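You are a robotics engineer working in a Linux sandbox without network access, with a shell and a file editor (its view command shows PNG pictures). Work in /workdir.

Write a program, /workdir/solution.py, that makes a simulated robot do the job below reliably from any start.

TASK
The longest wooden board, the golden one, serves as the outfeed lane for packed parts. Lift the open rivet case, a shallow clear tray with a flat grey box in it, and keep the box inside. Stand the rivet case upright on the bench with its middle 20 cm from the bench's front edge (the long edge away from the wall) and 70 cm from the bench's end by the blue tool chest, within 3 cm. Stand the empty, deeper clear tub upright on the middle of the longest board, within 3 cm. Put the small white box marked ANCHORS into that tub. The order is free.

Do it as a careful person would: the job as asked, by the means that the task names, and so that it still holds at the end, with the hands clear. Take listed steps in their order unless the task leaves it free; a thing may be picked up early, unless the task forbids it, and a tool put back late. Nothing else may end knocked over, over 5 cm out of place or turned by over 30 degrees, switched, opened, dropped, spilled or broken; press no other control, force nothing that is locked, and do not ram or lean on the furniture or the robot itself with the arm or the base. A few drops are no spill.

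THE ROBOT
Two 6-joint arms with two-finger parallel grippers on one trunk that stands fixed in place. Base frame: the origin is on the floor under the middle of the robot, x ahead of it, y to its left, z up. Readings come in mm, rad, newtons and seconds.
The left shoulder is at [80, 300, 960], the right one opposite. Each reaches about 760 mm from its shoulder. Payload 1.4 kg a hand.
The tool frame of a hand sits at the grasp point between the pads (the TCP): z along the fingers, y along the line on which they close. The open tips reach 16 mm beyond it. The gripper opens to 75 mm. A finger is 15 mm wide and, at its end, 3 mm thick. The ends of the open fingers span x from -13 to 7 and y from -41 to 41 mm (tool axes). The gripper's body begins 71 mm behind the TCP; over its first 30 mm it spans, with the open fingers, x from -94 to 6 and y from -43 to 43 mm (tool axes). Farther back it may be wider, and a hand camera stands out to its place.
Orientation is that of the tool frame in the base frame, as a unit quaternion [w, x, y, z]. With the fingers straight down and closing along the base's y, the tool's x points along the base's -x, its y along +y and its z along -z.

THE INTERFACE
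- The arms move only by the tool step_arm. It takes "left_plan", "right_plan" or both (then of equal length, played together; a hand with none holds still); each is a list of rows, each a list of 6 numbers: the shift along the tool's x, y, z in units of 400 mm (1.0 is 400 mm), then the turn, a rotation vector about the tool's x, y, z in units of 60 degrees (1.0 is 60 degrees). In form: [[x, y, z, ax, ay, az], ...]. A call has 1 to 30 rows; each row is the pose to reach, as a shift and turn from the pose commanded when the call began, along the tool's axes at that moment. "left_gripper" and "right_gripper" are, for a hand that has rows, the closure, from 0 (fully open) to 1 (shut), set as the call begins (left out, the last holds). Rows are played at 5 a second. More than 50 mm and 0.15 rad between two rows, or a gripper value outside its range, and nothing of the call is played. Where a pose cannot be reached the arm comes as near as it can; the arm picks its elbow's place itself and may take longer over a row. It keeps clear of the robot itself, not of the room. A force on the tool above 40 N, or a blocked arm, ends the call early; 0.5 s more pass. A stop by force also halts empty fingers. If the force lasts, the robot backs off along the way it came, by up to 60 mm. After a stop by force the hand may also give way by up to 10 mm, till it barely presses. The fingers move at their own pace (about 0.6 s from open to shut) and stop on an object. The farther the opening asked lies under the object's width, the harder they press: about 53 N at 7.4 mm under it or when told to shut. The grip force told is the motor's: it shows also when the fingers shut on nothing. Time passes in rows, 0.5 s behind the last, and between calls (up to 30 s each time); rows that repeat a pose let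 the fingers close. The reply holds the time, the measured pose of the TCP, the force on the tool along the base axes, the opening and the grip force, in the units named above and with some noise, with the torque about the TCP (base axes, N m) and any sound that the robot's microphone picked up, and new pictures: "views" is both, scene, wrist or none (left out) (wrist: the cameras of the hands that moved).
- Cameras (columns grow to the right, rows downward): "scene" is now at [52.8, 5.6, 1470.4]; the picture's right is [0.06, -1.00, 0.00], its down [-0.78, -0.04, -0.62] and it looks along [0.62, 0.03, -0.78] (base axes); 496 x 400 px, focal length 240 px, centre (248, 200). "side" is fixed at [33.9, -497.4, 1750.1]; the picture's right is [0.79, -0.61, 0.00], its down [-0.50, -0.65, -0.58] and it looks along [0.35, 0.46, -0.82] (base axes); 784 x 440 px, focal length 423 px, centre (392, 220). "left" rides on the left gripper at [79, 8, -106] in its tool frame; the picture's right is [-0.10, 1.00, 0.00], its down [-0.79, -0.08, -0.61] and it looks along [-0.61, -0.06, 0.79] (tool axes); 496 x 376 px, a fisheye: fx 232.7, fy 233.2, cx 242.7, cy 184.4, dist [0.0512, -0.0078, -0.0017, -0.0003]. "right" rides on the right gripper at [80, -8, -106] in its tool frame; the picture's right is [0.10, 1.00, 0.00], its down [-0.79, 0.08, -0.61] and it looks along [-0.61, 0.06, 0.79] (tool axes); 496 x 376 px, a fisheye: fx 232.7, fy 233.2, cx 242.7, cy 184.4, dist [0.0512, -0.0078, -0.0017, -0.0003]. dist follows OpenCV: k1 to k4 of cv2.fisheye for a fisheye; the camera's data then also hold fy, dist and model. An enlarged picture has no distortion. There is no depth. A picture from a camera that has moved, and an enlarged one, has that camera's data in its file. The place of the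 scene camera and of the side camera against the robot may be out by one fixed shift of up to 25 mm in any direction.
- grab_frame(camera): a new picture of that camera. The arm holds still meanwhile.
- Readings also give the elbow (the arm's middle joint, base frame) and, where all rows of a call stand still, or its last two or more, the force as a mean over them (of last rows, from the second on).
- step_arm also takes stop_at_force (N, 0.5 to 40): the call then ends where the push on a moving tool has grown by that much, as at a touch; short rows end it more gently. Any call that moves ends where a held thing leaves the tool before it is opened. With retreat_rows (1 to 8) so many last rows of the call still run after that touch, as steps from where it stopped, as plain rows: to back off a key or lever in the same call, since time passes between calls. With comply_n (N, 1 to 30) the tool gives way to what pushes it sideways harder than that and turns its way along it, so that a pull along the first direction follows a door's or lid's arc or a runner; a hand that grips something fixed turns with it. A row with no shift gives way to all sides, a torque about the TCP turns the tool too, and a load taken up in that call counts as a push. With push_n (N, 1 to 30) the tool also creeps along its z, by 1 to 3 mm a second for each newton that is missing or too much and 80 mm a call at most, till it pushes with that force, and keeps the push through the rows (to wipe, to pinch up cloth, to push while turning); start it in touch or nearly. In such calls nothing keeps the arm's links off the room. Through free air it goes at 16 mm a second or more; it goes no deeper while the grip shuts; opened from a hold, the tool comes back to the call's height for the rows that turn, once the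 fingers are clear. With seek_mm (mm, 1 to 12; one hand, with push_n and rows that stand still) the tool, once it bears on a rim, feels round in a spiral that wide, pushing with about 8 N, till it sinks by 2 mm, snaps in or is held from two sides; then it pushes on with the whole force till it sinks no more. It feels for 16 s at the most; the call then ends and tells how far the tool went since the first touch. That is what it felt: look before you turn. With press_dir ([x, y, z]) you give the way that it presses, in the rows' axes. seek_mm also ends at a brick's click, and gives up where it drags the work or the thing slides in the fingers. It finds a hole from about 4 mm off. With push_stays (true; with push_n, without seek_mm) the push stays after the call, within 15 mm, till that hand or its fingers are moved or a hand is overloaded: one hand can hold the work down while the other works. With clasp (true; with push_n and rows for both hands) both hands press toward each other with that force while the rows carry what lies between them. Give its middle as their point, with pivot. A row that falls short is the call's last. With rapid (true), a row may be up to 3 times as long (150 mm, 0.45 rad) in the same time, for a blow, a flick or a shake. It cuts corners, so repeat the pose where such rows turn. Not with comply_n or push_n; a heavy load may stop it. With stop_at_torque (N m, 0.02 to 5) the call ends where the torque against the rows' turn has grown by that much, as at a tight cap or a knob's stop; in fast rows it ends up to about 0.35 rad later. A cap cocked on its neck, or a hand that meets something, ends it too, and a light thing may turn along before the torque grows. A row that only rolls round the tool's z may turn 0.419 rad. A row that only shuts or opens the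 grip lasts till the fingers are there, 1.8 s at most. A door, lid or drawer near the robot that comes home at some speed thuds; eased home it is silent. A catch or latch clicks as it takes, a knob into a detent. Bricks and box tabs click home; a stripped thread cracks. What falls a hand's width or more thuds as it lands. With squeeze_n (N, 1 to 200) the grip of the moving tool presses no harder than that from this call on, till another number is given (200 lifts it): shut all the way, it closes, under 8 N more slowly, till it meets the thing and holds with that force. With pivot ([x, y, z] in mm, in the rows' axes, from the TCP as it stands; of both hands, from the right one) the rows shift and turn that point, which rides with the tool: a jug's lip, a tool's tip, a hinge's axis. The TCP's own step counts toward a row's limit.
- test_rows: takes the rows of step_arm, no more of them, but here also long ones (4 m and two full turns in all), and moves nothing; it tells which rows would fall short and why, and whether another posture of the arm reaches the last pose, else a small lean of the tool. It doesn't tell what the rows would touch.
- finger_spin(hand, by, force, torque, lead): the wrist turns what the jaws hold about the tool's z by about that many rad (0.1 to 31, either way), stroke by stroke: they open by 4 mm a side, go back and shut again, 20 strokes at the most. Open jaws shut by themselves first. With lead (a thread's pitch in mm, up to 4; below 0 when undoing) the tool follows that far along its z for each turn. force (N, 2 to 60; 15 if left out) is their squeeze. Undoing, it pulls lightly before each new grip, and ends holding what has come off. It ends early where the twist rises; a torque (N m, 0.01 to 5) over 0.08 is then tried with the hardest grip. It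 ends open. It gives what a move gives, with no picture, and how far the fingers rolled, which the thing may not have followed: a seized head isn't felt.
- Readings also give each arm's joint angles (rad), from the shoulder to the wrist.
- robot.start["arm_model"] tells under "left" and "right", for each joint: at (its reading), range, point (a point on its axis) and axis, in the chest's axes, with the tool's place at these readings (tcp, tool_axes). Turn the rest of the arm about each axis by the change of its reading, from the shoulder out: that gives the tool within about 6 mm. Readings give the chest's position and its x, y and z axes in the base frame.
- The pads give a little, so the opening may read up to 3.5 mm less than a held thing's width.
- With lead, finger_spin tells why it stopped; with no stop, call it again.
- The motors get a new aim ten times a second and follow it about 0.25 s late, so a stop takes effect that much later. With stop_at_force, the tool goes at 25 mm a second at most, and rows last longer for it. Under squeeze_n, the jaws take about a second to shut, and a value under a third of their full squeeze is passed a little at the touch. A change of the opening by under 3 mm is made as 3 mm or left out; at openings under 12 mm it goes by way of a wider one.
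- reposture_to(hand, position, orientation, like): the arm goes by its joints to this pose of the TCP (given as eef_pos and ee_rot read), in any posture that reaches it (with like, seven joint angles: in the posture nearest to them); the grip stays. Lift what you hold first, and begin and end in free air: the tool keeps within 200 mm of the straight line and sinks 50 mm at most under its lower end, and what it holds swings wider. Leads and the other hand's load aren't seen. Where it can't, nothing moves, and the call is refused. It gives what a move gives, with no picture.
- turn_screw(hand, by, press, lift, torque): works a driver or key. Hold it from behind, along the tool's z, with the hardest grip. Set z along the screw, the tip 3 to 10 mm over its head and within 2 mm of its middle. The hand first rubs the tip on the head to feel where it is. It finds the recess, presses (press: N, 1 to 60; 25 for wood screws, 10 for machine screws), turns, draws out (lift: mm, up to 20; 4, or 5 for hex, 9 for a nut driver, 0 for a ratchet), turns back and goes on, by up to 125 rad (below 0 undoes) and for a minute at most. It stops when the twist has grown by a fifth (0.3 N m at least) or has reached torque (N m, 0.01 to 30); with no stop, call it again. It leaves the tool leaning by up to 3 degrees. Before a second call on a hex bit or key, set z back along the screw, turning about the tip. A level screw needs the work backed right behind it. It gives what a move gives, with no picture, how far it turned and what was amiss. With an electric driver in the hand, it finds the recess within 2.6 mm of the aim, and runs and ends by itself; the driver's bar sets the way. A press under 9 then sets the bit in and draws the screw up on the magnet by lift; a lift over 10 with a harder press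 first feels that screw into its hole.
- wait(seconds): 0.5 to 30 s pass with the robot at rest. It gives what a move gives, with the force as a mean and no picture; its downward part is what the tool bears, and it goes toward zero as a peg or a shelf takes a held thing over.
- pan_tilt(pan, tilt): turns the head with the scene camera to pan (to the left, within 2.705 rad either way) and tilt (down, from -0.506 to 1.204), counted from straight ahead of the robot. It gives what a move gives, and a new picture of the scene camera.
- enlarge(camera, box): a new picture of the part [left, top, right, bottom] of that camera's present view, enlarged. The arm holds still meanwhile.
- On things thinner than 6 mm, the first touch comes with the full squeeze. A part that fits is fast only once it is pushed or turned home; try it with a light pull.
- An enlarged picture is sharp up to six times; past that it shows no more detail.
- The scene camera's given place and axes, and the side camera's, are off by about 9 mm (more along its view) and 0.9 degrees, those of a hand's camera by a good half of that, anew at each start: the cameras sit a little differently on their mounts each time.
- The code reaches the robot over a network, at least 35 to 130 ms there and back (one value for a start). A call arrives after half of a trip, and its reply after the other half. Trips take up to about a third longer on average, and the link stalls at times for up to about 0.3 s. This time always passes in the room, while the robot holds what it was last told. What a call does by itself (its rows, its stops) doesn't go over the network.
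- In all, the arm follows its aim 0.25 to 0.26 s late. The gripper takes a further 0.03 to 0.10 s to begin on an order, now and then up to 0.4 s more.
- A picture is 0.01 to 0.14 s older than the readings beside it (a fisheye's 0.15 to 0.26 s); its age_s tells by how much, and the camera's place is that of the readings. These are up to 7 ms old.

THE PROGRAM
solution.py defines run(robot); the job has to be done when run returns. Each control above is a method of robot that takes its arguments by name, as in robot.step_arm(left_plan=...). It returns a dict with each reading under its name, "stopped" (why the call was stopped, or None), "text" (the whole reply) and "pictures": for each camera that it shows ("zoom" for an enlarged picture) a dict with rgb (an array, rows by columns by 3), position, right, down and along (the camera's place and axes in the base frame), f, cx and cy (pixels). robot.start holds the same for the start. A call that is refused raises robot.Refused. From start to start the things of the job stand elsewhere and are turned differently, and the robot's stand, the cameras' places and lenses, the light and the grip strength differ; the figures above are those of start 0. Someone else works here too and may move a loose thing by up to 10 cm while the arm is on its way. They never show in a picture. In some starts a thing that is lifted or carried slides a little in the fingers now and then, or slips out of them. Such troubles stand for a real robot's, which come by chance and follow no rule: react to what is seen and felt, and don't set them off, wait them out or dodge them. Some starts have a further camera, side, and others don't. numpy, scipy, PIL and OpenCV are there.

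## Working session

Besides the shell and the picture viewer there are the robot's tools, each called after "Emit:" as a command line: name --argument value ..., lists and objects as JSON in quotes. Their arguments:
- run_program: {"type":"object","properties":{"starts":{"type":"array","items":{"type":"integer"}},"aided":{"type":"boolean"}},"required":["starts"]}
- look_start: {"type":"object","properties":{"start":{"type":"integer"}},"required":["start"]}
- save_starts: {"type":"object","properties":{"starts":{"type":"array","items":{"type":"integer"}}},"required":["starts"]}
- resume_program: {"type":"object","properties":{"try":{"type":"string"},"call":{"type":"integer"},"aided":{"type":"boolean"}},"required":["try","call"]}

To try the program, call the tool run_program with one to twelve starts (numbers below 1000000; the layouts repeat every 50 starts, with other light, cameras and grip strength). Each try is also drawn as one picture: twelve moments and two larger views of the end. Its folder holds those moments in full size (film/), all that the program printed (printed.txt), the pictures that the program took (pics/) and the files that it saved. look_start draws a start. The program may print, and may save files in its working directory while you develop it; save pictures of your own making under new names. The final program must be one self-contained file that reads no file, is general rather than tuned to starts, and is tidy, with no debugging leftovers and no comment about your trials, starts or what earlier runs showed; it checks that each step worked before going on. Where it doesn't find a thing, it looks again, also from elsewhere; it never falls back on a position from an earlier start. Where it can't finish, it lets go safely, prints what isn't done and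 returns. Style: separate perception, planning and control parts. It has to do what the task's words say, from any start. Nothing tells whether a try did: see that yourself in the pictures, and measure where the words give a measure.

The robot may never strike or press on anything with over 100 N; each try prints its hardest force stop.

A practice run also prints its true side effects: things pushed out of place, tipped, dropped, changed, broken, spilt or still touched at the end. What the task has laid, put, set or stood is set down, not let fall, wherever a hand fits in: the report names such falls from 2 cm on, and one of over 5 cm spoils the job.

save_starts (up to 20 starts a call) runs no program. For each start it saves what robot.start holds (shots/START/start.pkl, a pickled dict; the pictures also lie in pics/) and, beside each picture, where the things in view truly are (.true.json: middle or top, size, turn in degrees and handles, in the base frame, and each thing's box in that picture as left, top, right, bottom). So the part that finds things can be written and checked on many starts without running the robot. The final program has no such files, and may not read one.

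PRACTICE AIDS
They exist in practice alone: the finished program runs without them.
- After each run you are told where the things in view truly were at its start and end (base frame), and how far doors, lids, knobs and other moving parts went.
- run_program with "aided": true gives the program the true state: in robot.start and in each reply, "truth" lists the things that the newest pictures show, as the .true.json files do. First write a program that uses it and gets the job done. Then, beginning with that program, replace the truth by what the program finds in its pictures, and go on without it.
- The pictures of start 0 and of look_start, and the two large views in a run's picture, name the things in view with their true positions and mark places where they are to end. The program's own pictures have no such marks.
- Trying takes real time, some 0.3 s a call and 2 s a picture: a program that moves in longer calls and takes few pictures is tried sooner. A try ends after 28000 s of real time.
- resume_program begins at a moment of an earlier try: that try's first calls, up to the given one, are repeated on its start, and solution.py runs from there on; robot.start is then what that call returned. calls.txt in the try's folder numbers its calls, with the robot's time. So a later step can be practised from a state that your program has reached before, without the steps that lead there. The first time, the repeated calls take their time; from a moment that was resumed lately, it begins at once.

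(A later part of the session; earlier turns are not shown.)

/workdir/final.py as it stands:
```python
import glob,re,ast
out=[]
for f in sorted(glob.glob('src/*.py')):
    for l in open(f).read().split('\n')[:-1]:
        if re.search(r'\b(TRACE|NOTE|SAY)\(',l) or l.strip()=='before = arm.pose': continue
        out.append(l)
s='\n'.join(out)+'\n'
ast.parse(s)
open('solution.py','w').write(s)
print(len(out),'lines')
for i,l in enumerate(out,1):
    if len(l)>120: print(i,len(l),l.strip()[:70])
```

```bash
cd /workdir && OMP_NUM_THREADS=1 python3 rep.py 027 2>&1 | tail -80; cat rep.py; cat src/i_plan.py
```

```text
027_start38 case 6 tub 0 box 2/-2 | [21]MOVED box 90 | riv r t36 w70 c8.2 | !case: the box has been moved. | box l t42 w56 c11.6 | riv r t36 w70 c8.7 | tub r t36 w4 c2.3 | box r t45 w66 c2.2 [179]drop15.59 | All is in place.
027_start116 case 7 tub 3 box 4/-2 | | tub r t24 w4 c15.3 | riv r t51 w70 c11.3 | tub r t51 w4 c3.5 | box r t57 w66 c2.8 [165]drop7.51 | All is in place.
027_start124 case 4 tub 8 box 2/-2 | | riv l t54 w70 c8.1 [40]slid5/0° [50]unseen | riv l t42 w70 c1.0 | tub r t57 w4 c5.6 | box l t66 w66 c6.7 [166]drop11.52 | All is in place.
027_start125 case 6 tub 4 box 1/-2 | | tub r t24 w4 c11.9 | riv r t51 w70 c8.6 [83]unseen [86]unseen | riv l t45 w70 c2.5 | tub r t51 w4 c2.7 | box r t54 w56 c3.1 [204]drop15.94 | All is in place.
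027_start126 case 3 tub 1 box 1/-2 | | riv r t45 w70 c3.3 | tub r t39 w4 c2.5 | box r t48 w66 c2.9 [132]drop9.48 | All is in place.
027_start127 case 9 tub 3 box 1/-2 | | riv r t48 w70 c5.5 | tub r t36 w4 c1.4 [70]MOVED tub 66 | !tub: the tub has been moved. | tub r t48 w4 c1.9 | box r t42 w56 c1.7 [140]drop9.82 | All is in place.
027_start128 case 9 tub 3 box 3/-2 | | riv r t33 w70 c10.3 | !case: stopped in row 7 (right hand): the held thing left the tool. | riv r t36 w70 c9.0 | riv r t45 w70 c4.7 | tub r t42 w4 c2.8 [155]slid5/3° | box r t51 w66 c2.4 [204]drop12.3 | All is in place.
027_start129 case 5 tub 2 box 1/-2 | | riv r t45 w70 c2.3 | tub r t39 w4 c1.7 | box r t45 w56 c1.6 [132]drop9.36 | All is in place.
027_start130 case 2 tub 5 box 2/-2 | | tub r t27 w4 c19.2 | box r t69 w66 c16.0 [76]unseen | riv r t51 w70 c5.9 | riv l t45 w70 c1.4 | tub r t54 w4 c5.3 | box r t27 w66 c7.1 | box r t60 w56 c2.6 [280]drop13.55 | All is in place.
027_start131 case 5 tub 2 box 2/-2 | | riv l t51 w70 c9.4 | tub r t48 w4 c2.4 | box r t57 w56 c7.9 [127]drop13.76 | All is in place.
027_start132 case 8 tub 3 box 4/-2 | | tub r t24 w4 c11.2 | riv r t48 w70 c8.3 | tub r t45 w4 c2.7 | box r t51 w56 c1.6 [170]drop7.57 | All is in place.
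027_start133 case 5 tub 2 box 3/-2 | | riv r t33 w70 c12.0 [46]unseen | riv r t48 w70 c6.8 | tub r t42 w4 c2.6 [112]MOVED tub 65 | !tub: the tub has been moved. | tub r t54 w4 c3.2 | box r t48 w66 c2.2 [186]drop7.12 | All is in place.
from rp import *
import glob,os
NM={CASE.name:'rivet case',TUB.name:'wall anchor tub',BOX.name:'box of anchors',RIVETS.name:'box of rivets','board':'oak sign board'}
def tv(t): return np.r_[t['centre'],t['yaw'],t['tilt']]
def report(run):
    out=[];last={};cur=None;holding=False;slide=0;rot=0;lines=open(f'runs/{run}/trace.txt').read().split('\n');ev=[]
    for l in lines:
        if '>>>' in l: ev.append((int(l[:4]),0,l[11:].replace('While moving the ','!').replace('rivet case','case').replace('box of anchors','box')[:70]))
        if ' released ' in l: ev.append((int(l[:4]),1,'drop'+l.split()[-1]))
        if 'in hand False' in l: ev.append((int(l[:4]),1,'unseen'))
        if ' sight ' in l and float(l.split()[2])<0.75: ev.append((int(l[:4]),1,'sight'+l.split()[2]))
    b0=None
    for st in walk(run):
        if st.tag=='note:move': cur=st.e[1]['name'];holding=False
        if st.tag=='note:grip': holding=True
        if st.tag=='note:released': holding=False
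        if st.tag=='note:inhand' and st.e[1]['pose'] is not None:
            d=difference(st.e[1]['pose'],st.e[1]['prior'])
            if norm(d[:3])>4.5 or norm(d[3:])>0.08: ev.append((st.n,1,'slid%.0f/%.0f°'%(norm(d[:3]),np.degrees(norm(d[3:])))))
        if st.tag=='note:survey':
            for k,n in NM.items():
                if n in st.truth and k!='board' and k!=RIVETS.name:
                    if k not in st.things: ev.append((st.n,-1,'MISSING '+k[:3]))
                    elif st.truth[n]['tilt']>3: ev.append((st.n,-1,'TILT %s %d'%(k[:3],st.truth[n]['tilt'])))
        if not st.tag.startswith('note'):
            for k,n in NM.items():
                if n not in st.truth or k==RIVETS.name: continue
                v=tv(st.truth[n])
                if n in last and not (k==cur and (holding or last.get('h'))) and norm(v[:2]-last[n][:2])>4: ev.append((st.n,1,'MOVED %s %.0f'%(k[:3],norm(v[:2]-last[n][:2]))))
                last[n]=v
            last['h']=holding
            if b0 is None and 'oak sign board' in st.truth: b0=np.array(st.truth['oak sign board']['centre'])
    T=st.truth
    if T:
        c,t,b,bo=(np.array(T[n]['centre']) for n in ('rivet case','wall anchor tub','box of anchors','oak sign board'))
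        fin='case %.0f tub %.0f box %.0f/%.0f'%(norm((c-b0-[-5,240,0])[:2]),norm((t-bo)[:2]),norm((b-t)[:2]),(b-t)[2])
    else: fin=''
    import re
    print(run,fin,'|',' '.join(('\n   ' if k==0 and e[0]!='!' and False else '')+(f'[{n}]' if k else '| ')+re.sub(r' \[.*\]','',e) for n,k,e in sorted(ev,key=lambda x:x[:2])))
for a in sys.argv[1:]:
    for d in sorted(glob.glob(f'runs/{a}*'),key=lambda d:(d[:8],int(d.split('start')[1]))): report(os.path.basename(d))


def finger_points(opening):
    corners = finger_corners(opening)
    sections = np.concatenate([corners, (corners[:, :, :2] + corners[:, :, 2:]) / 2], 2)
    return np.concatenate([(1 - share) * sections[:, k] + share * sections[:, k + 1]
                           for k in range(3) for share in np.linspace(0, 1, 6, endpoint=False)], 1).reshape(-1, 3)


def body_points(side):
    """The underside of the gripper, and the camera on its stalk."""
    camera = np.array([88, 8 if side == "left" else -8, -117])
    stalk = np.linspace([0, 0, -125], camera, 7)[:, None] + lattice((0, -10, -10), (0, 10, 10), 20)
    return np.vstack([lattice((-94, -70, -71), (8, 70, -71), 35), lattice((8, -50, -100), (8, 50, -71), 15),
                      stalk.reshape(-1, 3), camera + lattice((-13, -13, -13), (13, 13, 13), 13)])


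CAMERA_CHIN = np.array([[101.0, -18, -104], [101, 18, -104]])


def blocks(thing):
    """A thing as solid boxes: the pose of the middle and the half sizes of each."""
    (x, y), height, wall = thing.shape.half, thing.shape.height, thing.shape.wall
    parts = [((0, 0, height / 2), (x, y, height / 2))]
    if wall:
        parts = [((0, 0, wall / 2), (x, y, wall / 2))]
        parts += [((sign * (x - wall / 2), 0, height / 2), (wall / 2, y, height / 2)) for sign in (1, -1)]
        parts += [((0, sign * (y - wall / 2), height / 2), (x, wall / 2, height / 2)) for sign in (1, -1)]
    return [(thing.pose @ make_pose(None, middle), np.array(half)) for middle, half in parts]


def clearance(poses, points, things):
    """For each pose, how near its points come to the things."""
    poses = np.asarray(poses)
    cloud = points @ np.swapaxes(poses[..., :3, :3], -1, -2) + poses[..., None, :3, 3]
    nearest = np.full(poses.shape[:-2], np.inf)
    for pose, half in (block for thing in things for block in blocks(thing)):
        beyond = np.abs(apply(inverse(pose), cloud)) - half
        distance = np.linalg.norm(np.maximum(beyond, 0), axis=-1) + np.minimum(beyond.max(-1), 0)
        nearest = np.minimum(nearest, distance.min(-1))
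    return nearest


@dataclass
class Grasp:
    """The hand's pose in the thing's frame, the width held, the openings going in and out, the height to come from."""
    local: np.ndarray
    width: float
    opening: float
    release: float
    entry: float
    cost: float


def grasps_for(shape):
    """The tub is pinched by a wall; all else is taken across, by its sides."""
    grasps = []
    for quarter, tilt in itertools.product(range(4), np.radians(np.arange(-6, 70, 3))):
        along, across = shape.half[::-1] if quarter % 2 else shape.half
        if shape is TUB:
            holds = [(forward, side * (across - shape.wall / 2), depth, shape.wall, opening, opening,
                      forward / 30 + (27 - depth) / 8 + (opening < 20))
                     for forward in (0, 12, 24) for side in (1, -1)
                     for depth, opening in ((27, 24), (21, 24), (16, 11))]
        elif 2 * across > FULL_OPENING - 4:
            continue
        elif shape is CASE:
            holds = [(-back, 0, depth, 2 * across, FULL_OPENING, FULL_OPENING, (back / 45) ** 2 + risk)
                     for back, depth, risk in ((0, 20, 0), (15, 20, 0), (30, 20, 0), (45, 20, 0),
                                               (55, 20, 5), (55, 15, 11))]
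        else:
            holds = [(-back, 0, min(17, shape.height - 5), 2 * across, min(2 * across + spare, FULL_OPENING),
                      2 * across + 3, back / 12 + (across > along) * 0.7 + (spare < 10) * 2)
                     for back in (0, 10, 18) for spare in (20, 6)]
        for forward, sideways, depth, width, opening, release, cost in holds:
            z = shape.height - depth + 16 * np.cos(tilt) + 7 * abs(np.sin(tilt))
            local = flat_pose(0, 0, 0, quarter * np.pi / 2) @ hand_pose((forward, sideways, z), 0, tilt)
            grasps.append(Grasp(local, width, opening, release, depth + 12, cost))
    return grasps


@dataclass
class Goal:
    pose: np.ndarray
    cost: float = 0.0


@dataclass
class Move:
    """One arm takes one thing along a path of the thing's poses, from above its place to above the goal."""
    arm: object
    thing: Thing
    grasp: Grasp
    goal: np.ndarray
    path: list
    cost: float


def cheapest(moves):
    return min(filter(None, moves), key=lambda move: move.cost, default=None)


class Planner:
    """Finds moves that the arms can reach and that keep the hand and its load clear of everything else."""
    CARRY, MOST_DROP = 14.0, 15.0
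    HOVER = make_pose(None, (0, 0, -55))
    YAWS = np.radians(np.arange(0, 360, 10))

    def __init__(self, arms, bench, speckles):
        self.arms, self.bench, self.speckles = arms, bench, speckles
        slab = Thing(Shape("bench", 1000, 4000, 100), bench.front @ make_pose(None, (500, 0, -100)))
        self.fixed = [slab, bench.board]
        self.grasps = {shape: grasps_for(shape) for shape in (CASE, TUB, BOX, RIVETS, *BOX_ON_A_SIDE)}
        self.bodies = {arm.side: body_points(arm.side) for arm in arms}
        self.failed = []

    @staticmethod
    def strain(arm, poses):
        """A cost that grows toward the end of the arm's reach."""
        room = arm.solve(np.reshape(poses, (-1, 4, 4)))[1].reshape(np.shape(poses)[:-2])
        return np.where(room > 0.025, 25 * np.maximum(0.15 - room, 0) + 250 * np.maximum(0.06 - room, 0), np.inf)

    @staticmethod
    def slant(hands):
        """A cost that grows as the hand leans, for its camera then sees less of the bench."""
        return 0.8 * np.arccos(np.clip(-hands[..., 2, 2], -1, 1)) ** 2

    def hold_strain(self, arm, grasps, poses):
        """For each grasp and each pose of the thing, the strain of holding it there."""
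        hands = np.array(poses)[None] @ np.array([grasp.local for grasp in grasps])[:, None]
        cost = np.full(hands.shape[:2], np.inf)
        gap = clearance(hands, CAMERA_CHIN, self.fixed)
        roomy = gap > 5
        if roomy.any():
            cost[roomy] = np.maximum(self.strain(arm, hands[roomy]), self.strain(arm, raised(hands[roomy], 45)))
        return cost + np.maximum(22 - gap, 0) / 12 + self.slant(hands)

    def transfer_costs(self, shape, starts, goals):
        """From each start, a first guess (by reach alone) of what it takes to get to the best of the goals."""
        grasps = [grasp for grasp in self.grasps[shape] if grasp.opening >= 20]
        best = np.full(len(starts), np.inf)
        for arm in self.arms if starts and goals else []:
            ends = (self.hold_strain(arm, grasps, [goal.pose for goal in goals]) + [goal.cost for goal in goals]).min(1)
            useful = [grasp for grasp, end in zip(grasps, ends) if np.isfinite(end)]
            if useful:
                ends = ends[np.isfinite(ends)] + [grasp.cost for grasp in useful]
                best = np.minimum(best, (self.hold_strain(arm, useful, starts) + ends[:, None]).min(0))
        return best

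    def crowding(self, arm, pose, local, opening, close, others):
        """A cost that grows as the hand, going down to a thing at this pose, nears things; some may be close by."""
        poses = [pose @ raised(local, height) for height in (0, 15, 30)]
        fingers = finger_points(opening)
        body = clearance(poses, self.bodies[arm.side], self.fixed + close + others).min()
        aside = clearance(poses, fingers, others).min()
        snug = clearance(poses, fingers, self.fixed + close).min()
        if body < 5 or aside < 4 or snug < 0.5:
            return np.inf
        tight = 2 * (max(8 - body, 0) + max(6 - aside, 0))
        return tight + max(22 - body, 0) / 4 + max(16 - aside, 0) / 5 + max(2.4 - snug, 0) / 2

    def carry_path(self, arm, thing, grasp, goal, obstacles):
        """Poses of the thing that keep low but clear what lies between it and the goal, and the cost of that way.

        Where the reach allows, there is room to spare over obstacles, in case the thing slides in the fingers."""
        start = flat_pose(*thing.pose[:3, 3], yaw_of(thing.pose))
        floor = min(start[2, 3], goal[2, 3]) + self.CARRY
        line = [start] + straight(start, goal, 18, 0.12)
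        line = np.array([shifted(pose, [0, 0, floor - pose[2, 3]]) for pose in line])
        hand = apply(grasp.local, np.vstack([finger_points(grasp.width)[::3], self.bodies[arm.side]]))
        points = np.vstack([skin_points(thing.shape), hand])
        lifts = np.zeros(len(line))
        blocked = np.arange(len(line))
        while len(blocked):
            tried = line[blocked].copy()
            tried[:, 2, 3] += lifts[blocked]
            blocked = blocked[clearance(tried, points, obstacles) < self.CARRY - 1]
            lifts[blocked] += 6
            if lifts.max() > 110:
                return None, np.inf
        steps = np.abs(np.subtract.outer(np.arange(len(line)), np.arange(len(line))))
        climbs = floor + lifts > start[2, 3] + self.CARRY + 6
        options = []
        for spare in (12, 6, 0):
            path = line.copy()
            path[:, 2, 3] += (lifts + spare * climbs - 14 * np.maximum(steps - 1, 0)).max(1)
            rise = path[:, 2, 3].max() - max(goal[2, 3], start[2, 3])
            cost = 0.5 * self.strain(arm, path @ grasp.local).max() + (12 - spare) / 4 + max(rise - 85, 0) / 10
            options.append((list(path), cost))
        path, cost = min(options, key=lambda option: option[1])
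        if clearance(path, points, obstacles).min() < 8:
            return None, np.inf
        return [raised(thing.pose, max(path[0][2, 3] - start[2, 3], self.CARRY))] * bool(thing.leans) + path, cost

    def direct(self, things, name, goals):
        """The best single move that takes the thing to one of the goals, or None."""
        thing = things[name]
        rest = [other for other in things.values() if other is not thing]
        nested = [other for other in rest if other.overlaps(thing)]
        loads = [other for other in nested if other.shape.length < thing.shape.length]
        apart = [other for other in rest if other not in nested]
        obstacles = [other for other in rest if other not in loads]
        grasps, best = self.grasps[thing.shape], None
        for arm in self.arms if goals else []:
            hands = np.array([thing.pose @ grasp.local for grasp in grasps])
            entries = np.array([thing.pose @ raised(grasp.local, grasp.entry) for grasp in grasps])
            picks = np.max([self.strain(arm, poses) for poses in (hands, entries, entries @ self.HOVER)], 0)
            picks += self.slant(hands)
            for index in np.flatnonzero(np.isfinite(picks)):
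                grasp = grasps[index]
                crowding = self.crowding(arm, thing.pose, grasp.local, grasp.opening, [thing] + nested, apart)
                picks[index] += grasp.cost + crowding
                picks[index] += sum(side == arm.side and norm(difference(hands[index], hand)[3:]) < 0.2
                                    for failed, side, hand in self.failed if failed == name)
            usable = np.flatnonzero(np.isfinite(picks))
            if len(usable) == 0:
                continue
            turning = [abs(wrapped(yaw_of(goal.pose) - yaw_of(thing.pose))) for goal in goals]
            costs = self.hold_strain(arm, [grasps[index] for index in usable], [goal.pose for goal in goals])
            costs += picks[usable, None] + [goal.cost + 0.5 * angle for goal, angle in zip(goals, turning)]
            paths_tried = 0
            for flat in np.argsort(costs, None)[:1500]:
                row, column = np.unravel_index(flat, costs.shape)
                grasp, goal, cost = grasps[usable[row]], goals[column].pose, costs[row, column]
                if cost >= (best.cost if best else np.inf) or paths_tried > 25:
                    break
                around = [other for other in obstacles if other.overlaps(Thing(thing.shape, goal))]
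                cost += self.crowding(arm, goal, grasp.local, grasp.release, around,
                                      [other for other in obstacles if other not in around])
                if cost >= (best.cost if best else np.inf):
                    continue
                paths_tried += 1
                path, way = self.carry_path(arm, thing, grasp, goal, self.fixed + obstacles)
                cost += way + 0.5 * self.strain(arm, raised(goal @ grasp.local, grasp.entry) @ self.HOVER)
                if cost < (best.cost if best else np.inf):
                    best = Move(arm, thing, grasp, goal, path, cost)
        return best

    def has_room(self, things, shape, pose, gap):
        """Whether a thing stands firmly on the bench or the board there, with a gap to all else."""
        foot = apply(pose, lattice((*-shape.half, 0), (*shape.half, 0), 25))
        if np.any(np.abs(self.bench.level(foot) - pose[2, 3]) > 1) or self.bench.depth(foot).min() < 15:
            return False
        others = [other for other in things.values() if not other.overlaps(things[shape.name])]
        others += [self.bench.board] * bool(pose[2, 3] < self.bench.z + 1)
        return clearance(pose, skin_points(shape), others) > gap

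    def goals_round(self, things, shape, middle, shortfalls):
        """Upright poses at a spot, or a little short of it where that helps the reach."""
        goals = []
        for short, yaw in itertools.product(shortfalls, self.YAWS):
            pose = flat_pose(*(middle - short * self.bench.front[:3, 0]), yaw_of(self.bench.front) + yaw)
            if self.has_room(things, shape, pose, 8):
                goals.append(Goal(pose, (short / 8) ** 2))
        return goals

    @staticmethod
    def goals_inside(holder):
        """Poses on the holder's floor or, as the fingers widen too much to follow that deep, just above the tub's."""
        z = holder.shape.wall + (Planner.MOST_DROP if holder.shape is TUB else 0)
        return [Goal(holder.pose @ flat_pose(0, 0, z, yaw)) for yaw in (0, np.pi)]

    def release_pose(self, arm, holder, goal, local, opening):
        """The hand's pose for letting go in a holder: as deep as leaves the fingers room to open."""
        floor = holder.pose[2, 3] + holder.shape.wall
        hands = np.array([raised(goal @ local, floor + drop - goal[2, 3]) for drop in np.arange(self.MOST_DROP + 1)])
        roomy = clearance(hands, finger_points(opening), [holder]) > 1.5
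        roomy &= clearance(hands, self.bodies[arm.side], self.fixed + [holder]) > 10
        return hands[np.argmax(roomy) if roomy.any() else -1]

    def stagings(self, things, shape):
        """Free places on the working strip."""
        poses = []
        middle = apply(inverse(self.bench.front), self.bench.board.pose[:3, 3])[1]
        for depth, along in itertools.product(np.arange(70, self.bench.strip - 55, 34), np.arange(-300, 440, 40)):
            spot = apply(self.bench.front, [depth, middle + along, 0])
            spot[2] = self.bench.level(spot)
            for yaw in yaw_of(self.bench.front) + np.radians(np.arange(0, 180, 20)):
                pose = flat_pose(*spot, yaw)
                foot = apply(pose, lattice((*-shape.half - 10, 0), (*shape.half + 10, 0), 25))
                bare = spot[2] > self.bench.z + 1 or self.speckles.share_known(foot) > 0.8
                if bare and self.has_room(things, shape, pose, 20):
                    poses.append(pose)
        return poses

    @staticmethod
    def after(things, name, pose):
        """The things once one of them, with what lies in it, has gone to a pose."""
        moved = things[name]
        motion = pose @ inverse(moved.pose)
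        return {key: Thing(thing.shape, motion @ thing.pose)
                if thing is moved or (thing.overlaps(moved) and thing.shape.length < moved.shape.length) else thing
                for key, thing in things.items()}

    def relay(self, things, name, goals):
        """The first of two moves that take a thing to a goal by way of a free place, costed as both."""
        shape = things[name].shape
        places = self.stagings(things, shape)
        onward = self.transfer_costs(shape, places, goals)
        options = [Goal(place @ flat_pose(0, 0, 0, yaw), cost) for place, cost in zip(places, onward)
                   if np.isfinite(cost) for yaw in (0, np.pi)]
        for _ in range(5):
            first = self.direct(things, name, options)
            if first is None:
                return None
            second = self.direct(self.after(things, name, first.goal), name, goals)
            guess = min(option.cost for option in options if option.pose is first.goal)
            if second:
                return replace(first, cost=first.cost - guess + second.cost + 3)
            options = [option for option in options if norm(difference(option.pose, first.goal)[:3]) > 45]
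        return None

    def deliver(self, things, name):
        """The next move toward a goal: the whole way if that is easy, else the first half."""
        goals = self.goals_for(things, name)
        move = self.direct(things, name, goals)
        return move if move and move.cost < 10 else cheapest([move, self.relay(things, name, goals)])

    def make_way(self, things, name, blockers):
        """A move that sets one of the blockers aside, so that the named thing can be delivered once they are gone."""
        wanted = self.deliver({key: thing for key, thing in things.items() if key not in blockers}, name)
        if wanted is None:
            return None
        hand = apply(wanted.grasp.local, self.bodies[wanted.arm.side][::2])
        points = np.vstack([skin_points(wanted.thing.shape)[::3], hand])
        sweep = [wanted.thing.pose, *wanted.path, wanted.goal]
        moves = []
        for blocker in blockers:
            thing = things[blocker]
            solid = replace(thing.shape, wall=0)
            if clearance(sweep, points, [Thing(solid, thing.pose)]).min() > 24:
                continue
            places = [place for place in self.stagings(things, thing.shape) if place[2, 3] < self.bench.z + 1
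                      and clearance(sweep, points, [Thing(solid, place)]).min() > 28]
            finish = {key: other for key, other in things.items() if key in (TUB.name, BOX.name)}
            onward = self.transfer_costs(thing.shape, places, self.goals_for(finish, blocker))
            moves.append(self.direct(things, blocker, [
                Goal(place @ flat_pose(0, 0, 0, yaw), min(cost, 12) / 2 + norm(place[:3, 3] - thing.pose[:3, 3]) / 200)
                for place, cost in zip(places, onward) for yaw in (0, np.pi)]))
        move = cheapest(moves)
        return move and replace(move, cost=wanted.cost + len(moves) * (move.cost + 1))

    def goals_for(self, things, name):
        if name == CASE.name:
            return self.goals_round(things, CASE, self.bench.spot(CASE_FROM_FRONT, CASE_FROM_END), (0, 7, 14))
        if name == RIVETS.name:
            return self.goals_inside(things[CASE.name])
        middle = apply(self.bench.board.pose, [0, 0, BOARD.height])
        if name == BOX.name:
            tubs = [things[TUB.name]] if norm(things[TUB.name].pose[:3, 3] - middle) < 30 else []
            tubs = tubs or [Thing(TUB, flat_pose(*middle, yaw)) for yaw in self.YAWS[:18:2]]
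            return [goal for tub in tubs for goal in self.goals_inside(tub)]
        goals = self.goals_round(things, TUB, middle, (0, 7, 14, 20))
        box = things.get(BOX.name)
        if box and not box.overlaps(things[TUB.name]):
            handy = [place for place in self.stagings(things, box.shape) if self.bench.depth(place[:3, 3]) < 80]
            for goal in goals:
                inside = self.goals_inside(Thing(TUB, goal.pose))
                costs = self.transfer_costs(box.shape, [box.pose] + handy[::3], inside)
                goal.cost += min(costs[0], costs.min() + 7, 30)
        return goals

    def next_move(self, things, name):
        moves = [self.deliver(things, name)]
        if moves[0] is None or moves[0].cost > 14:
            loose = {CASE.name: [TUB.name, BOX.name], TUB.name: [BOX.name]}.get(name, [])
            loose = [key for key in loose if key in things]
            moves += [self.make_way(things, name, [key]) for key in loose]
            if len(loose) > 1 and not any(moves):
                moves.append(self.make_way(things, name, loose))
        return cheapest(moves)
```

Emit:
run_program --starts '[134,135,136,137,138,139,80,81,82,83,84,85]' --aided true

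```text
start 134: the program ran to its end; ended at 303 s after 175 calls; force stops 0; side effects: none; picture: runs/028_start134/film.png
truly, at the start (base frame, mm): rivet case middle [590.0, -140.0, 950.0], turned -90.0 degrees; bench wing top top [870.0, 130.0, 920.0], turned -90.0 degrees; wall anchor tub middle [448.0, -168.0, 946.0], turned 102.0 degrees; oak sign board middle [590.0, -180.0, 929.0], turned -90.0 degrees; box of anchors middle [429.0, -47.0, 940.0], turned -80.0 degrees; box of rivets middle [590.0, -140.0, 950.0], turned -90.0 degrees; sponge middle [725.0, 365.0, 936.0]; sanding block middle [735.0, 255.0, 935.0], turned -18.0 degrees; rubber stamp middle [700.0, 475.0, 959.0], turned -78.0 degrees; pine blank middle [750.0, -270.0, 929.0], turned -87.0 degrees
truly, at the end (base frame, mm): rivet case middle [585.0, 62.0, 932.0], turned -80.0 degrees; bench wing top top [870.0, 130.0, 920.0], turned -90.0 degrees; wall anchor tub middle [591.0, -183.0, 964.0], turned 102.0 degrees; oak sign board middle [590.0, -180.0, 929.0], turned -90.0 degrees; box of anchors middle [590.0, -183.0, 962.0], turned -78.0 degrees
All is in place.

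start 135: the program ran to its end; ended at 388 s after 225 calls; force stops 0; side effects: none; picture: runs/028_start135/film.png
truly, at the start (base frame, mm): rivet case middle [640.0, -140.0, 950.0], turned -90.0 degrees; bench wing top top [920.0, 130.0, 920.0], turned -90.0 degrees; wall anchor tub middle [487.0, -155.0, 946.0], turned -53.0 degrees; oak sign board middle [640.0, -180.0, 929.0], turned -90.0 degrees; box of anchors middle [510.0, 46.0, 940.0], turned 47.0 degrees; box of rivets middle [640.0, -140.0, 950.0], turned -90.0 degrees
truly, at the end (base frame, mm): rivet case middle [635.0, 60.0, 932.0], turned -110.0 degrees; bench wing top top [920.0, 130.0, 920.0], turned -90.0 degrees; wall anchor tub middle [644.0, -180.0, 964.0], turned -70.0 degrees; oak sign board middle [640.0, -180.0, 929.0], turned -90.0 degrees; box of anchors middle [639.0, -183.0, 962.0], turned 109.0 degrees
All is in place.

start 136: the program ran to its end; ended at 320 s after 180 calls; force stops 0; side effects: none; picture: runs/028_start136/film.png
truly, at the start (base frame, mm): rivet case middle [640.0, -140.0, 950.0], turned -90.0 degrees; bench wing top top [920.0, 130.0, 920.0], turned -90.0 degrees; wall anchor tub middle [497.0, -334.0, 946.0], turned 26.0 degrees; oak sign board middle [640.0, -180.0, 929.0], turned -90.0 degrees; box of anchors middle [485.0, -105.0, 940.0], turned 140.0 degrees; box of rivets middle [640.0, -140.0, 950.0], turned -90.0 degrees
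truly, at the end (base frame, mm): rivet case middle [636.0, 61.0, 932.0], turned -110.0 degrees; bench wing top top [920.0, 130.0, 920.0], turned -90.0 degrees; wall anchor tub middle [644.0, -179.0, 964.0], turned 30.0 degrees; oak sign board middle [640.0, -180.0, 929.0], turned -90.0 degrees; box of anchors middle [644.0, -180.0, 962.0], turned -152.0 degrees
All is in place.

start 137: the program ran to its end; ended at 281 s after 166 calls; force stops 0; side effects: none; picture: runs/028_start137/film.png
truly, at the start (base frame, mm): rivet case middle [590.0, -140.0, 950.0], turned -90.0 degrees; bench wing top top [870.0, 130.0, 920.0], turned -90.0 degrees; wall anchor tub middle [435.0, -309.0, 946.0], turned 170.0 degrees; oak sign board middle [590.0, -180.0, 929.0], turned -90.0 degrees; box of anchors middle [450.0, 77.0, 940.0], turned 166.0 degrees; sponge middle [725.0, 365.0, 936.0]; rubber stamp middle [700.0, 475.0, 959.0], turned -78.0 degrees; sanding block middle [735.0, 255.0, 935.0], turned -18.0 degrees
truly, at the end (base frame, mm): rivet case middle [584.0, 67.0, 932.0], turned -50.0 degrees; bench wing top top [870.0, 130.0, 920.0], turned -90.0 degrees; wall anchor tub middle [594.0, -180.0, 964.0], turned 168.0 degrees; oak sign board middle [590.0, -180.0, 929.0], turned -90.0 degrees; box of anchors middle [593.0, -182.0, 962.0], turned 167.0 degrees
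All is in place.

start 138: the program ran to its end; ended at 275 s after 161 calls; force stops 0; side effects: none; picture: runs/028_start138/film.png
truly, at the start (base frame, mm): rivet case middle [590.0, -190.0, 950.0], turned -90.0 degrees; bench wing top top [870.0, 80.0, 920.0], turned -90.0 degrees; wall anchor tub middle [430.0, -260.0, 946.0], turned -92.0 degrees; oak sign board middle [590.0, -230.0, 929.0], turned -90.0 degrees; box of anchors middle [429.0, -21.0, 940.0], turned 122.0 degrees; box of rivets middle [590.0, -190.0, 950.0], turned -90.0 degrees; rubber stamp middle [700.0, 425.0, 959.0], turned -78.0 degrees; sponge middle [725.0, 315.0, 936.0]; sanding block middle [735.0, 205.0, 935.0], turned -18.0 degrees
truly, at the end (base frame, mm): rivet case middle [584.0, 17.0, 932.0], turned -50.0 degrees; bench wing top top [870.0, 80.0, 920.0], turned -90.0 degrees; wall anchor tub middle [591.0, -231.0, 964.0], turned -89.0 degrees; oak sign board middle [590.0, -230.0, 929.0], turned -90.0 degrees; box of anchors middle [593.0, -232.0, 962.0], turned 90.0 degrees
All is in place.

start 139: the program ran to its end; ended at 317 s after 184 calls; force stops 0; side effects: none; picture: runs/028_start139/film.png
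truly, at the start (base frame, mm): rivet case middle [590.0, -90.0, 950.0], turned -90.0 degrees; bench wing top top [870.0, 180.0, 920.0], turned -90.0 degrees; wall anchor tub middle [427.0, -216.0, 946.0], turned -167.0 degrees; oak sign board middle [590.0, -130.0, 929.0], turned -90.0 degrees; box of anchors middle [461.0, -35.0, 940.0], turned -59.0 degrees; box of rivets middle [590.0, -90.0, 950.0], turned -90.0 degrees; sanding block middle [735.0, 305.0, 935.0], turned -18.0 degrees; sponge middle [725.0, 415.0, 936.0]
truly, at the end (base frame, mm): rivet case middle [586.0, 112.0, 932.0], turned -100.0 degrees; bench wing top top [870.0, 180.0, 920.0], turned -90.0 degrees; wall anchor tub middle [591.0, -130.0, 964.0], turned -120.0 degrees; oak sign board middle [590.0, -130.0, 929.0], turned -90.0 degrees; box of anchors middle [594.0, -132.0, 962.0], turned -121.0 degrees
All is in place.

start 80: the program ran to its end; ended at 444 s after 262 calls; force stops 0; side effects: none; picture: runs/028_start80/film.png
truly, at the start (base frame, mm): rivet case middle [640.0, -90.0, 950.0], turned -90.0 degrees; bench wing top top [920.0, 180.0, 920.0], turned -90.0 degrees; wall anchor tub middle [477.0, -76.0, 946.0], turned 54.0 degrees; oak sign board middle [640.0, -130.0, 929.0], turned -90.0 degrees; box of anchors middle [516.0, 93.0, 940.0], turned -100.0 degrees; box of rivets middle [640.0, -90.0, 950.0], turned -90.0 degrees
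truly, at the end (base frame, mm): rivet case middle [639.0, 103.0, 932.0], turned -90.0 degrees; bench wing top top [920.0, 180.0, 920.0], turned -90.0 degrees; wall anchor tub middle [643.0, -129.0, 964.0], turned 0.0 degrees; oak sign board middle [640.0, -130.0, 929.0], turned -90.0 degrees; box of anchors middle [645.0, -129.0, 962.0], turned 180.0 degrees
All is in place.

start 81: the program ran to its end; ended at 254 s after 147 calls; force stops 0; side effects: none; picture: runs/028_start81/film.png
truly, at the start (base frame, mm): rivet case middle [590.0, -40.0, 950.0], turned -90.0 degrees; bench wing top top [870.0, 230.0, 920.0], turned -90.0 degrees; wall anchor tub middle [431.0, -201.0, 946.0], turned -165.0 degrees; oak sign board middle [590.0, -80.0, 929.0], turned -90.0 degrees; box of anchors middle [473.0, -84.0, 940.0], turned 97.0 degrees; sanding block middle [735.0, 355.0, 935.0], turned -18.0 degrees; box of rivets middle [590.0, -40.0, 950.0], turned -90.0 degrees; walnut blank middle [740.0, 195.0, 929.0], turned -84.0 degrees
truly, at the end (base frame, mm): rivet case middle [581.0, 164.0, 932.0], turned -91.0 degrees; bench wing top top [870.0, 230.0, 920.0], turned -90.0 degrees; wall anchor tub middle [590.0, -80.0, 964.0], turned -162.0 degrees; oak sign board middle [590.0, -80.0, 929.0], turned -90.0 degrees; box of anchors middle [588.0, -80.0, 962.0], turned 19.0 degrees
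All is in place.

start 82: the program ran to its end; ended at 365 s after 209 calls; force stops 0; side effects: none; picture: runs/028_start82/film.png
truly, at the start (base frame, mm): rivet case middle [590.0, -90.0, 950.0], turned -90.0 degrees; bench wing top top [870.0, 180.0, 920.0], turned -90.0 degrees; wall anchor tub middle [430.0, -147.0, 946.0], turned 132.0 degrees; oak sign board middle [590.0, -130.0, 929.0], turned -90.0 degrees; box of anchors middle [424.0, 70.0, 940.0], turned 23.0 degrees; box of rivets middle [590.0, -90.0, 950.0], turned -90.0 degrees; sanding block middle [735.0, 305.0, 935.0], turned -18.0 degrees; sponge middle [725.0, 415.0, 936.0]
truly, at the end (base frame, mm): rivet case middle [594.0, 115.0, 932.0], turned -104.0 degrees; bench wing top top [870.0, 180.0, 920.0], turned -90.0 degrees; wall anchor tub middle [594.0, -127.0, 964.0], turned 55.0 degrees; oak sign board middle [590.0, -130.0, 929.0], turned -90.0 degrees; box of anchors middle [595.0, -127.0, 962.0], turned 55.0 degrees
All is in place.

start 83: the program ran to its end; ended at 445 s after 269 calls; force stops 0; side effects: none; picture: runs/028_start83/film.png
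truly, at the start (base frame, mm): rivet case middle [590.0, -140.0, 950.0], turned -90.0 degrees; bench wing top top [870.0, 130.0, 920.0], turned -90.0 degrees; wall anchor tub middle [446.0, -170.0, 946.0], turned -87.0 degrees; oak sign board middle [590.0, -180.0, 929.0], turned -90.0 degrees; box of anchors middle [458.0, -14.0, 940.0], turned 77.0 degrees; box of rivets middle [590.0, -140.0, 950.0], turned -90.0 degrees; sponge middle [725.0, 365.0, 936.0]; sanding block middle [735.0, 255.0, 935.0], turned -18.0 degrees; rubber stamp middle [700.0, 475.0, 959.0], turned -78.0 degrees; pine blank middle [750.0, -270.0, 929.0], turned -87.0 degrees
truly, at the end (base frame, mm): rivet case middle [585.0, 59.0, 932.0], turned -80.0 degrees; bench wing top top [870.0, 130.0, 920.0], turned -90.0 degrees; wall anchor tub middle [601.0, -181.0, 964.0], turned -90.0 degrees; oak sign board middle [590.0, -180.0, 929.0], turned -90.0 degrees; box of anchors middle [600.0, -182.0, 962.0], turned 90.0 degrees
All is in place.

start 84: the program ran to its end; ended at 307 s after 178 calls; force stops 0; side effects: none; picture: runs/028_start84/film.png
truly, at the start (base frame, mm): rivet case middle [590.0, -140.0, 950.0], turned -90.0 degrees; bench wing top top [870.0, 130.0, 920.0], turned -90.0 degrees; wall anchor tub middle [448.0, -168.0, 946.0], turned 102.0 degrees; oak sign board middle [590.0, -180.0, 929.0], turned -90.0 degrees; box of anchors middle [429.0, -47.0, 940.0], turned -80.0 degrees; box of rivets middle [590.0, -140.0, 950.0], turned -90.0 degrees; sponge middle [725.0, 365.0, 936.0]; sanding block middle [735.0, 255.0, 935.0], turned -18.0 degrees; rubber stamp middle [700.0, 475.0, 959.0], turned -78.0 degrees; pine blank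 middle [750.0, -270.0, 929.0], turned -87.0 degrees
truly, at the end (base frame, mm): rivet case middle [582.0, 61.0, 932.0], turned -80.0 degrees; bench wing top top [870.0, 130.0, 920.0], turned -90.0 degrees; wall anchor tub middle [591.0, -179.0, 964.0], turned 99.0 degrees; oak sign board middle [590.0, -180.0, 929.0], turned -90.0 degrees; box of anchors middle [591.0, -180.0, 962.0], turned -81.0 degrees
All is in place.

start 85: the program ran to its end; ended at 382 s after 219 calls; force stops 0; side effects: none; picture: runs/028_start85/film.png
truly, at the start (base frame, mm): rivet case middle [640.0, -140.0, 950.0], turned -90.0 degrees; bench wing top top [920.0, 130.0, 920.0], turned -90.0 degrees; wall anchor tub middle [487.0, -155.0, 946.0], turned -53.0 degrees; oak sign board middle [640.0, -180.0, 929.0], turned -90.0 degrees; box of anchors middle [510.0, 46.0, 940.0], turned 47.0 degrees; box of rivets middle [640.0, -140.0, 950.0], turned -90.0 degrees
truly, at the end (base frame, mm): rivet case middle [636.0, 62.0, 932.0], turned -110.0 degrees; bench wing top top [920.0, 130.0, 920.0], turned -90.0 degrees; wall anchor tub middle [646.0, -181.0, 964.0], turned -70.0 degrees; oak sign board middle [640.0, -180.0, 929.0], turned -90.0 degrees; box of anchors middle [641.0, -182.0, 962.0], turned 110.0 degrees
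All is in place.
```

```bash
cd /workdir && OMP_NUM_THREADS=1 python3 rep.py 028 2>&1 | tail -80
```

```text
028_start80 case 8 tub 3 box 2/-2 | | tub r t30 w4 c18.9 | box l t66 w66 c15.2 [90]slid3/7° | riv r t51 w70 c6.2 | riv l t45 w70 c1.6 | tub r t57 w4 c5.7 | box r t54 w56 c5.4 [248]drop20.86 | All is in place.
028_start81 case 6 tub 0 box 2/-2 | | riv l t51 w70 c9.4 | tub r t45 w4 c2.4 | box r t54 w56 c7.8 [134]drop13.74 | All is in place.
028_start82 case 10 tub 5 box 1/-2 | | tub r t24 w4 c11.9 | riv r t51 w70 c8.5 | riv l t45 w70 c3.5 | tub r t54 w4 c3.2 | box r t57 w56 c2.6 [196]drop7.14 | All is in place.
028_start83 case 1 tub 11 box 1/-2 | | riv r t33 w70 c9.9 [42]unseen [45]unseen [48]unseen | riv r t48 w70 c5.9 | !case: stopped in row 8 (right hand): the held thing left the tool. | riv r t33 w70 c11.8 [103]unseen [106]unseen [109]unseen [112]slid5/5° | riv r t48 w70 c7.8 [158]unseen | tub r t42 w4 c2.6 [181]MOVED tub 55 | !tub: the tub has been moved. | tub r t54 w4 c3.1 [206]slid5/9° | box r t51 w66 c2.3 [256]drop9.87 | All is in place.
028_start84 case 3 tub 1 box 1/-2 | | riv r t33 w70 c9.4 | riv r t45 w70 c4.6 | tub r t39 w4 c2.3 | box r t45 w66 c1.8 [163]drop13.83 | All is in place.
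028_start85 case 2 tub 6 box 5/-2 | | box r t42 w56 c14.9 | riv r t51 w70 c9.1 [82]unseen [85]unseen [88]unseen | riv l t45 w70 c1.6 | tub r t51 w4 c3.8 | box r t54 w66 c3.6 [204]drop13.26 | All is in place.
028_start134 case 2 tub 3 box 1/-2 | | riv r t33 w70 c9.4 | riv r t45 w70 c4.7 | tub r t39 w4 c2.3 | box r t45 w66 c1.9 [162]drop13.32 | All is in place.
028_start135 case 0 tub 4 box 6/-2 | | box r t45 w56 c15.3 | riv r t51 w70 c9.1 [84]unseen [88]unseen [91]unseen | riv l t45 w70 c1.6 [129]slid15/0° | tub r t51 w4 c3.8 | box r t54 w66 c3.8 [200]slid3/7° [210]drop13.11 | All is in place.
028_start136 case 1 tub 4 box 1/-2 | | riv r t42 w70 c7.5 | riv l t45 w70 c1.9 [91]slid8/1° | tub r t51 w4 c2.7 | box r t57 w56 c2.6 [168]drop14.4 | All is in place.
028_start137 case 7 tub 4 box 2/-2 | | riv r t45 w70 c3.8 | tub r t42 w4 c2.8 [72]MOVED tub 67 | !tub: the tub has been moved. | tub r t54 w4 c3.4 | box r t63 w56 c2.5 [152]drop18.72 | All is in place.
028_start138 case 7 tub 1 box 2/-2 | [28]MOVED tub 58 | riv r t36 w70 c7.1 | !case: the tub has been moved. | riv r t39 w70 c4.3 [60]unseen [63]unseen | tub r t39 w4 c2.3 | box r t45 w66 c2.1 [148]drop17.41 | All is in place.
028_start139 case 2 tub 1 box 4/-2 | | riv r t45 w70 c5.6 | riv l t39 w70 c1.0 | tub r t48 w4 c4.2 | box r t63 w66 c3.9 [171]drop16.92 | All is in place.
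```

```bash
cd /workdir && python3 final.py && python3 lint.py && cp solution.py old/final_v3.py && cp -r src old/src8 && grep -n -i "start [0-9]\|trial\|debug\|TODO\|run [0-9]" solution.py; md5sum solution.py
```

```text
1900 lines
undefined set()
['# Geometry (mm, rad; poses are 4 x 4 matrices)', '# Perception', '# Planning', '# Control', '    # ---- getting to know the place', '    # ---- watching', '    # ---- handling', '    # ---- the whole job']
631:            trial = replace(view, pose=shifted(view.pose, [0, 0, lift]))
633:                pose, count = self.resect(trial, *self.matches(trial, backdrop, span), slack, doubt)
634:                trial = replace(trial, pose=pose)
638:                return trial.pose
4da3190bf8604b963ed055c0ceab50c1  solution.py
```

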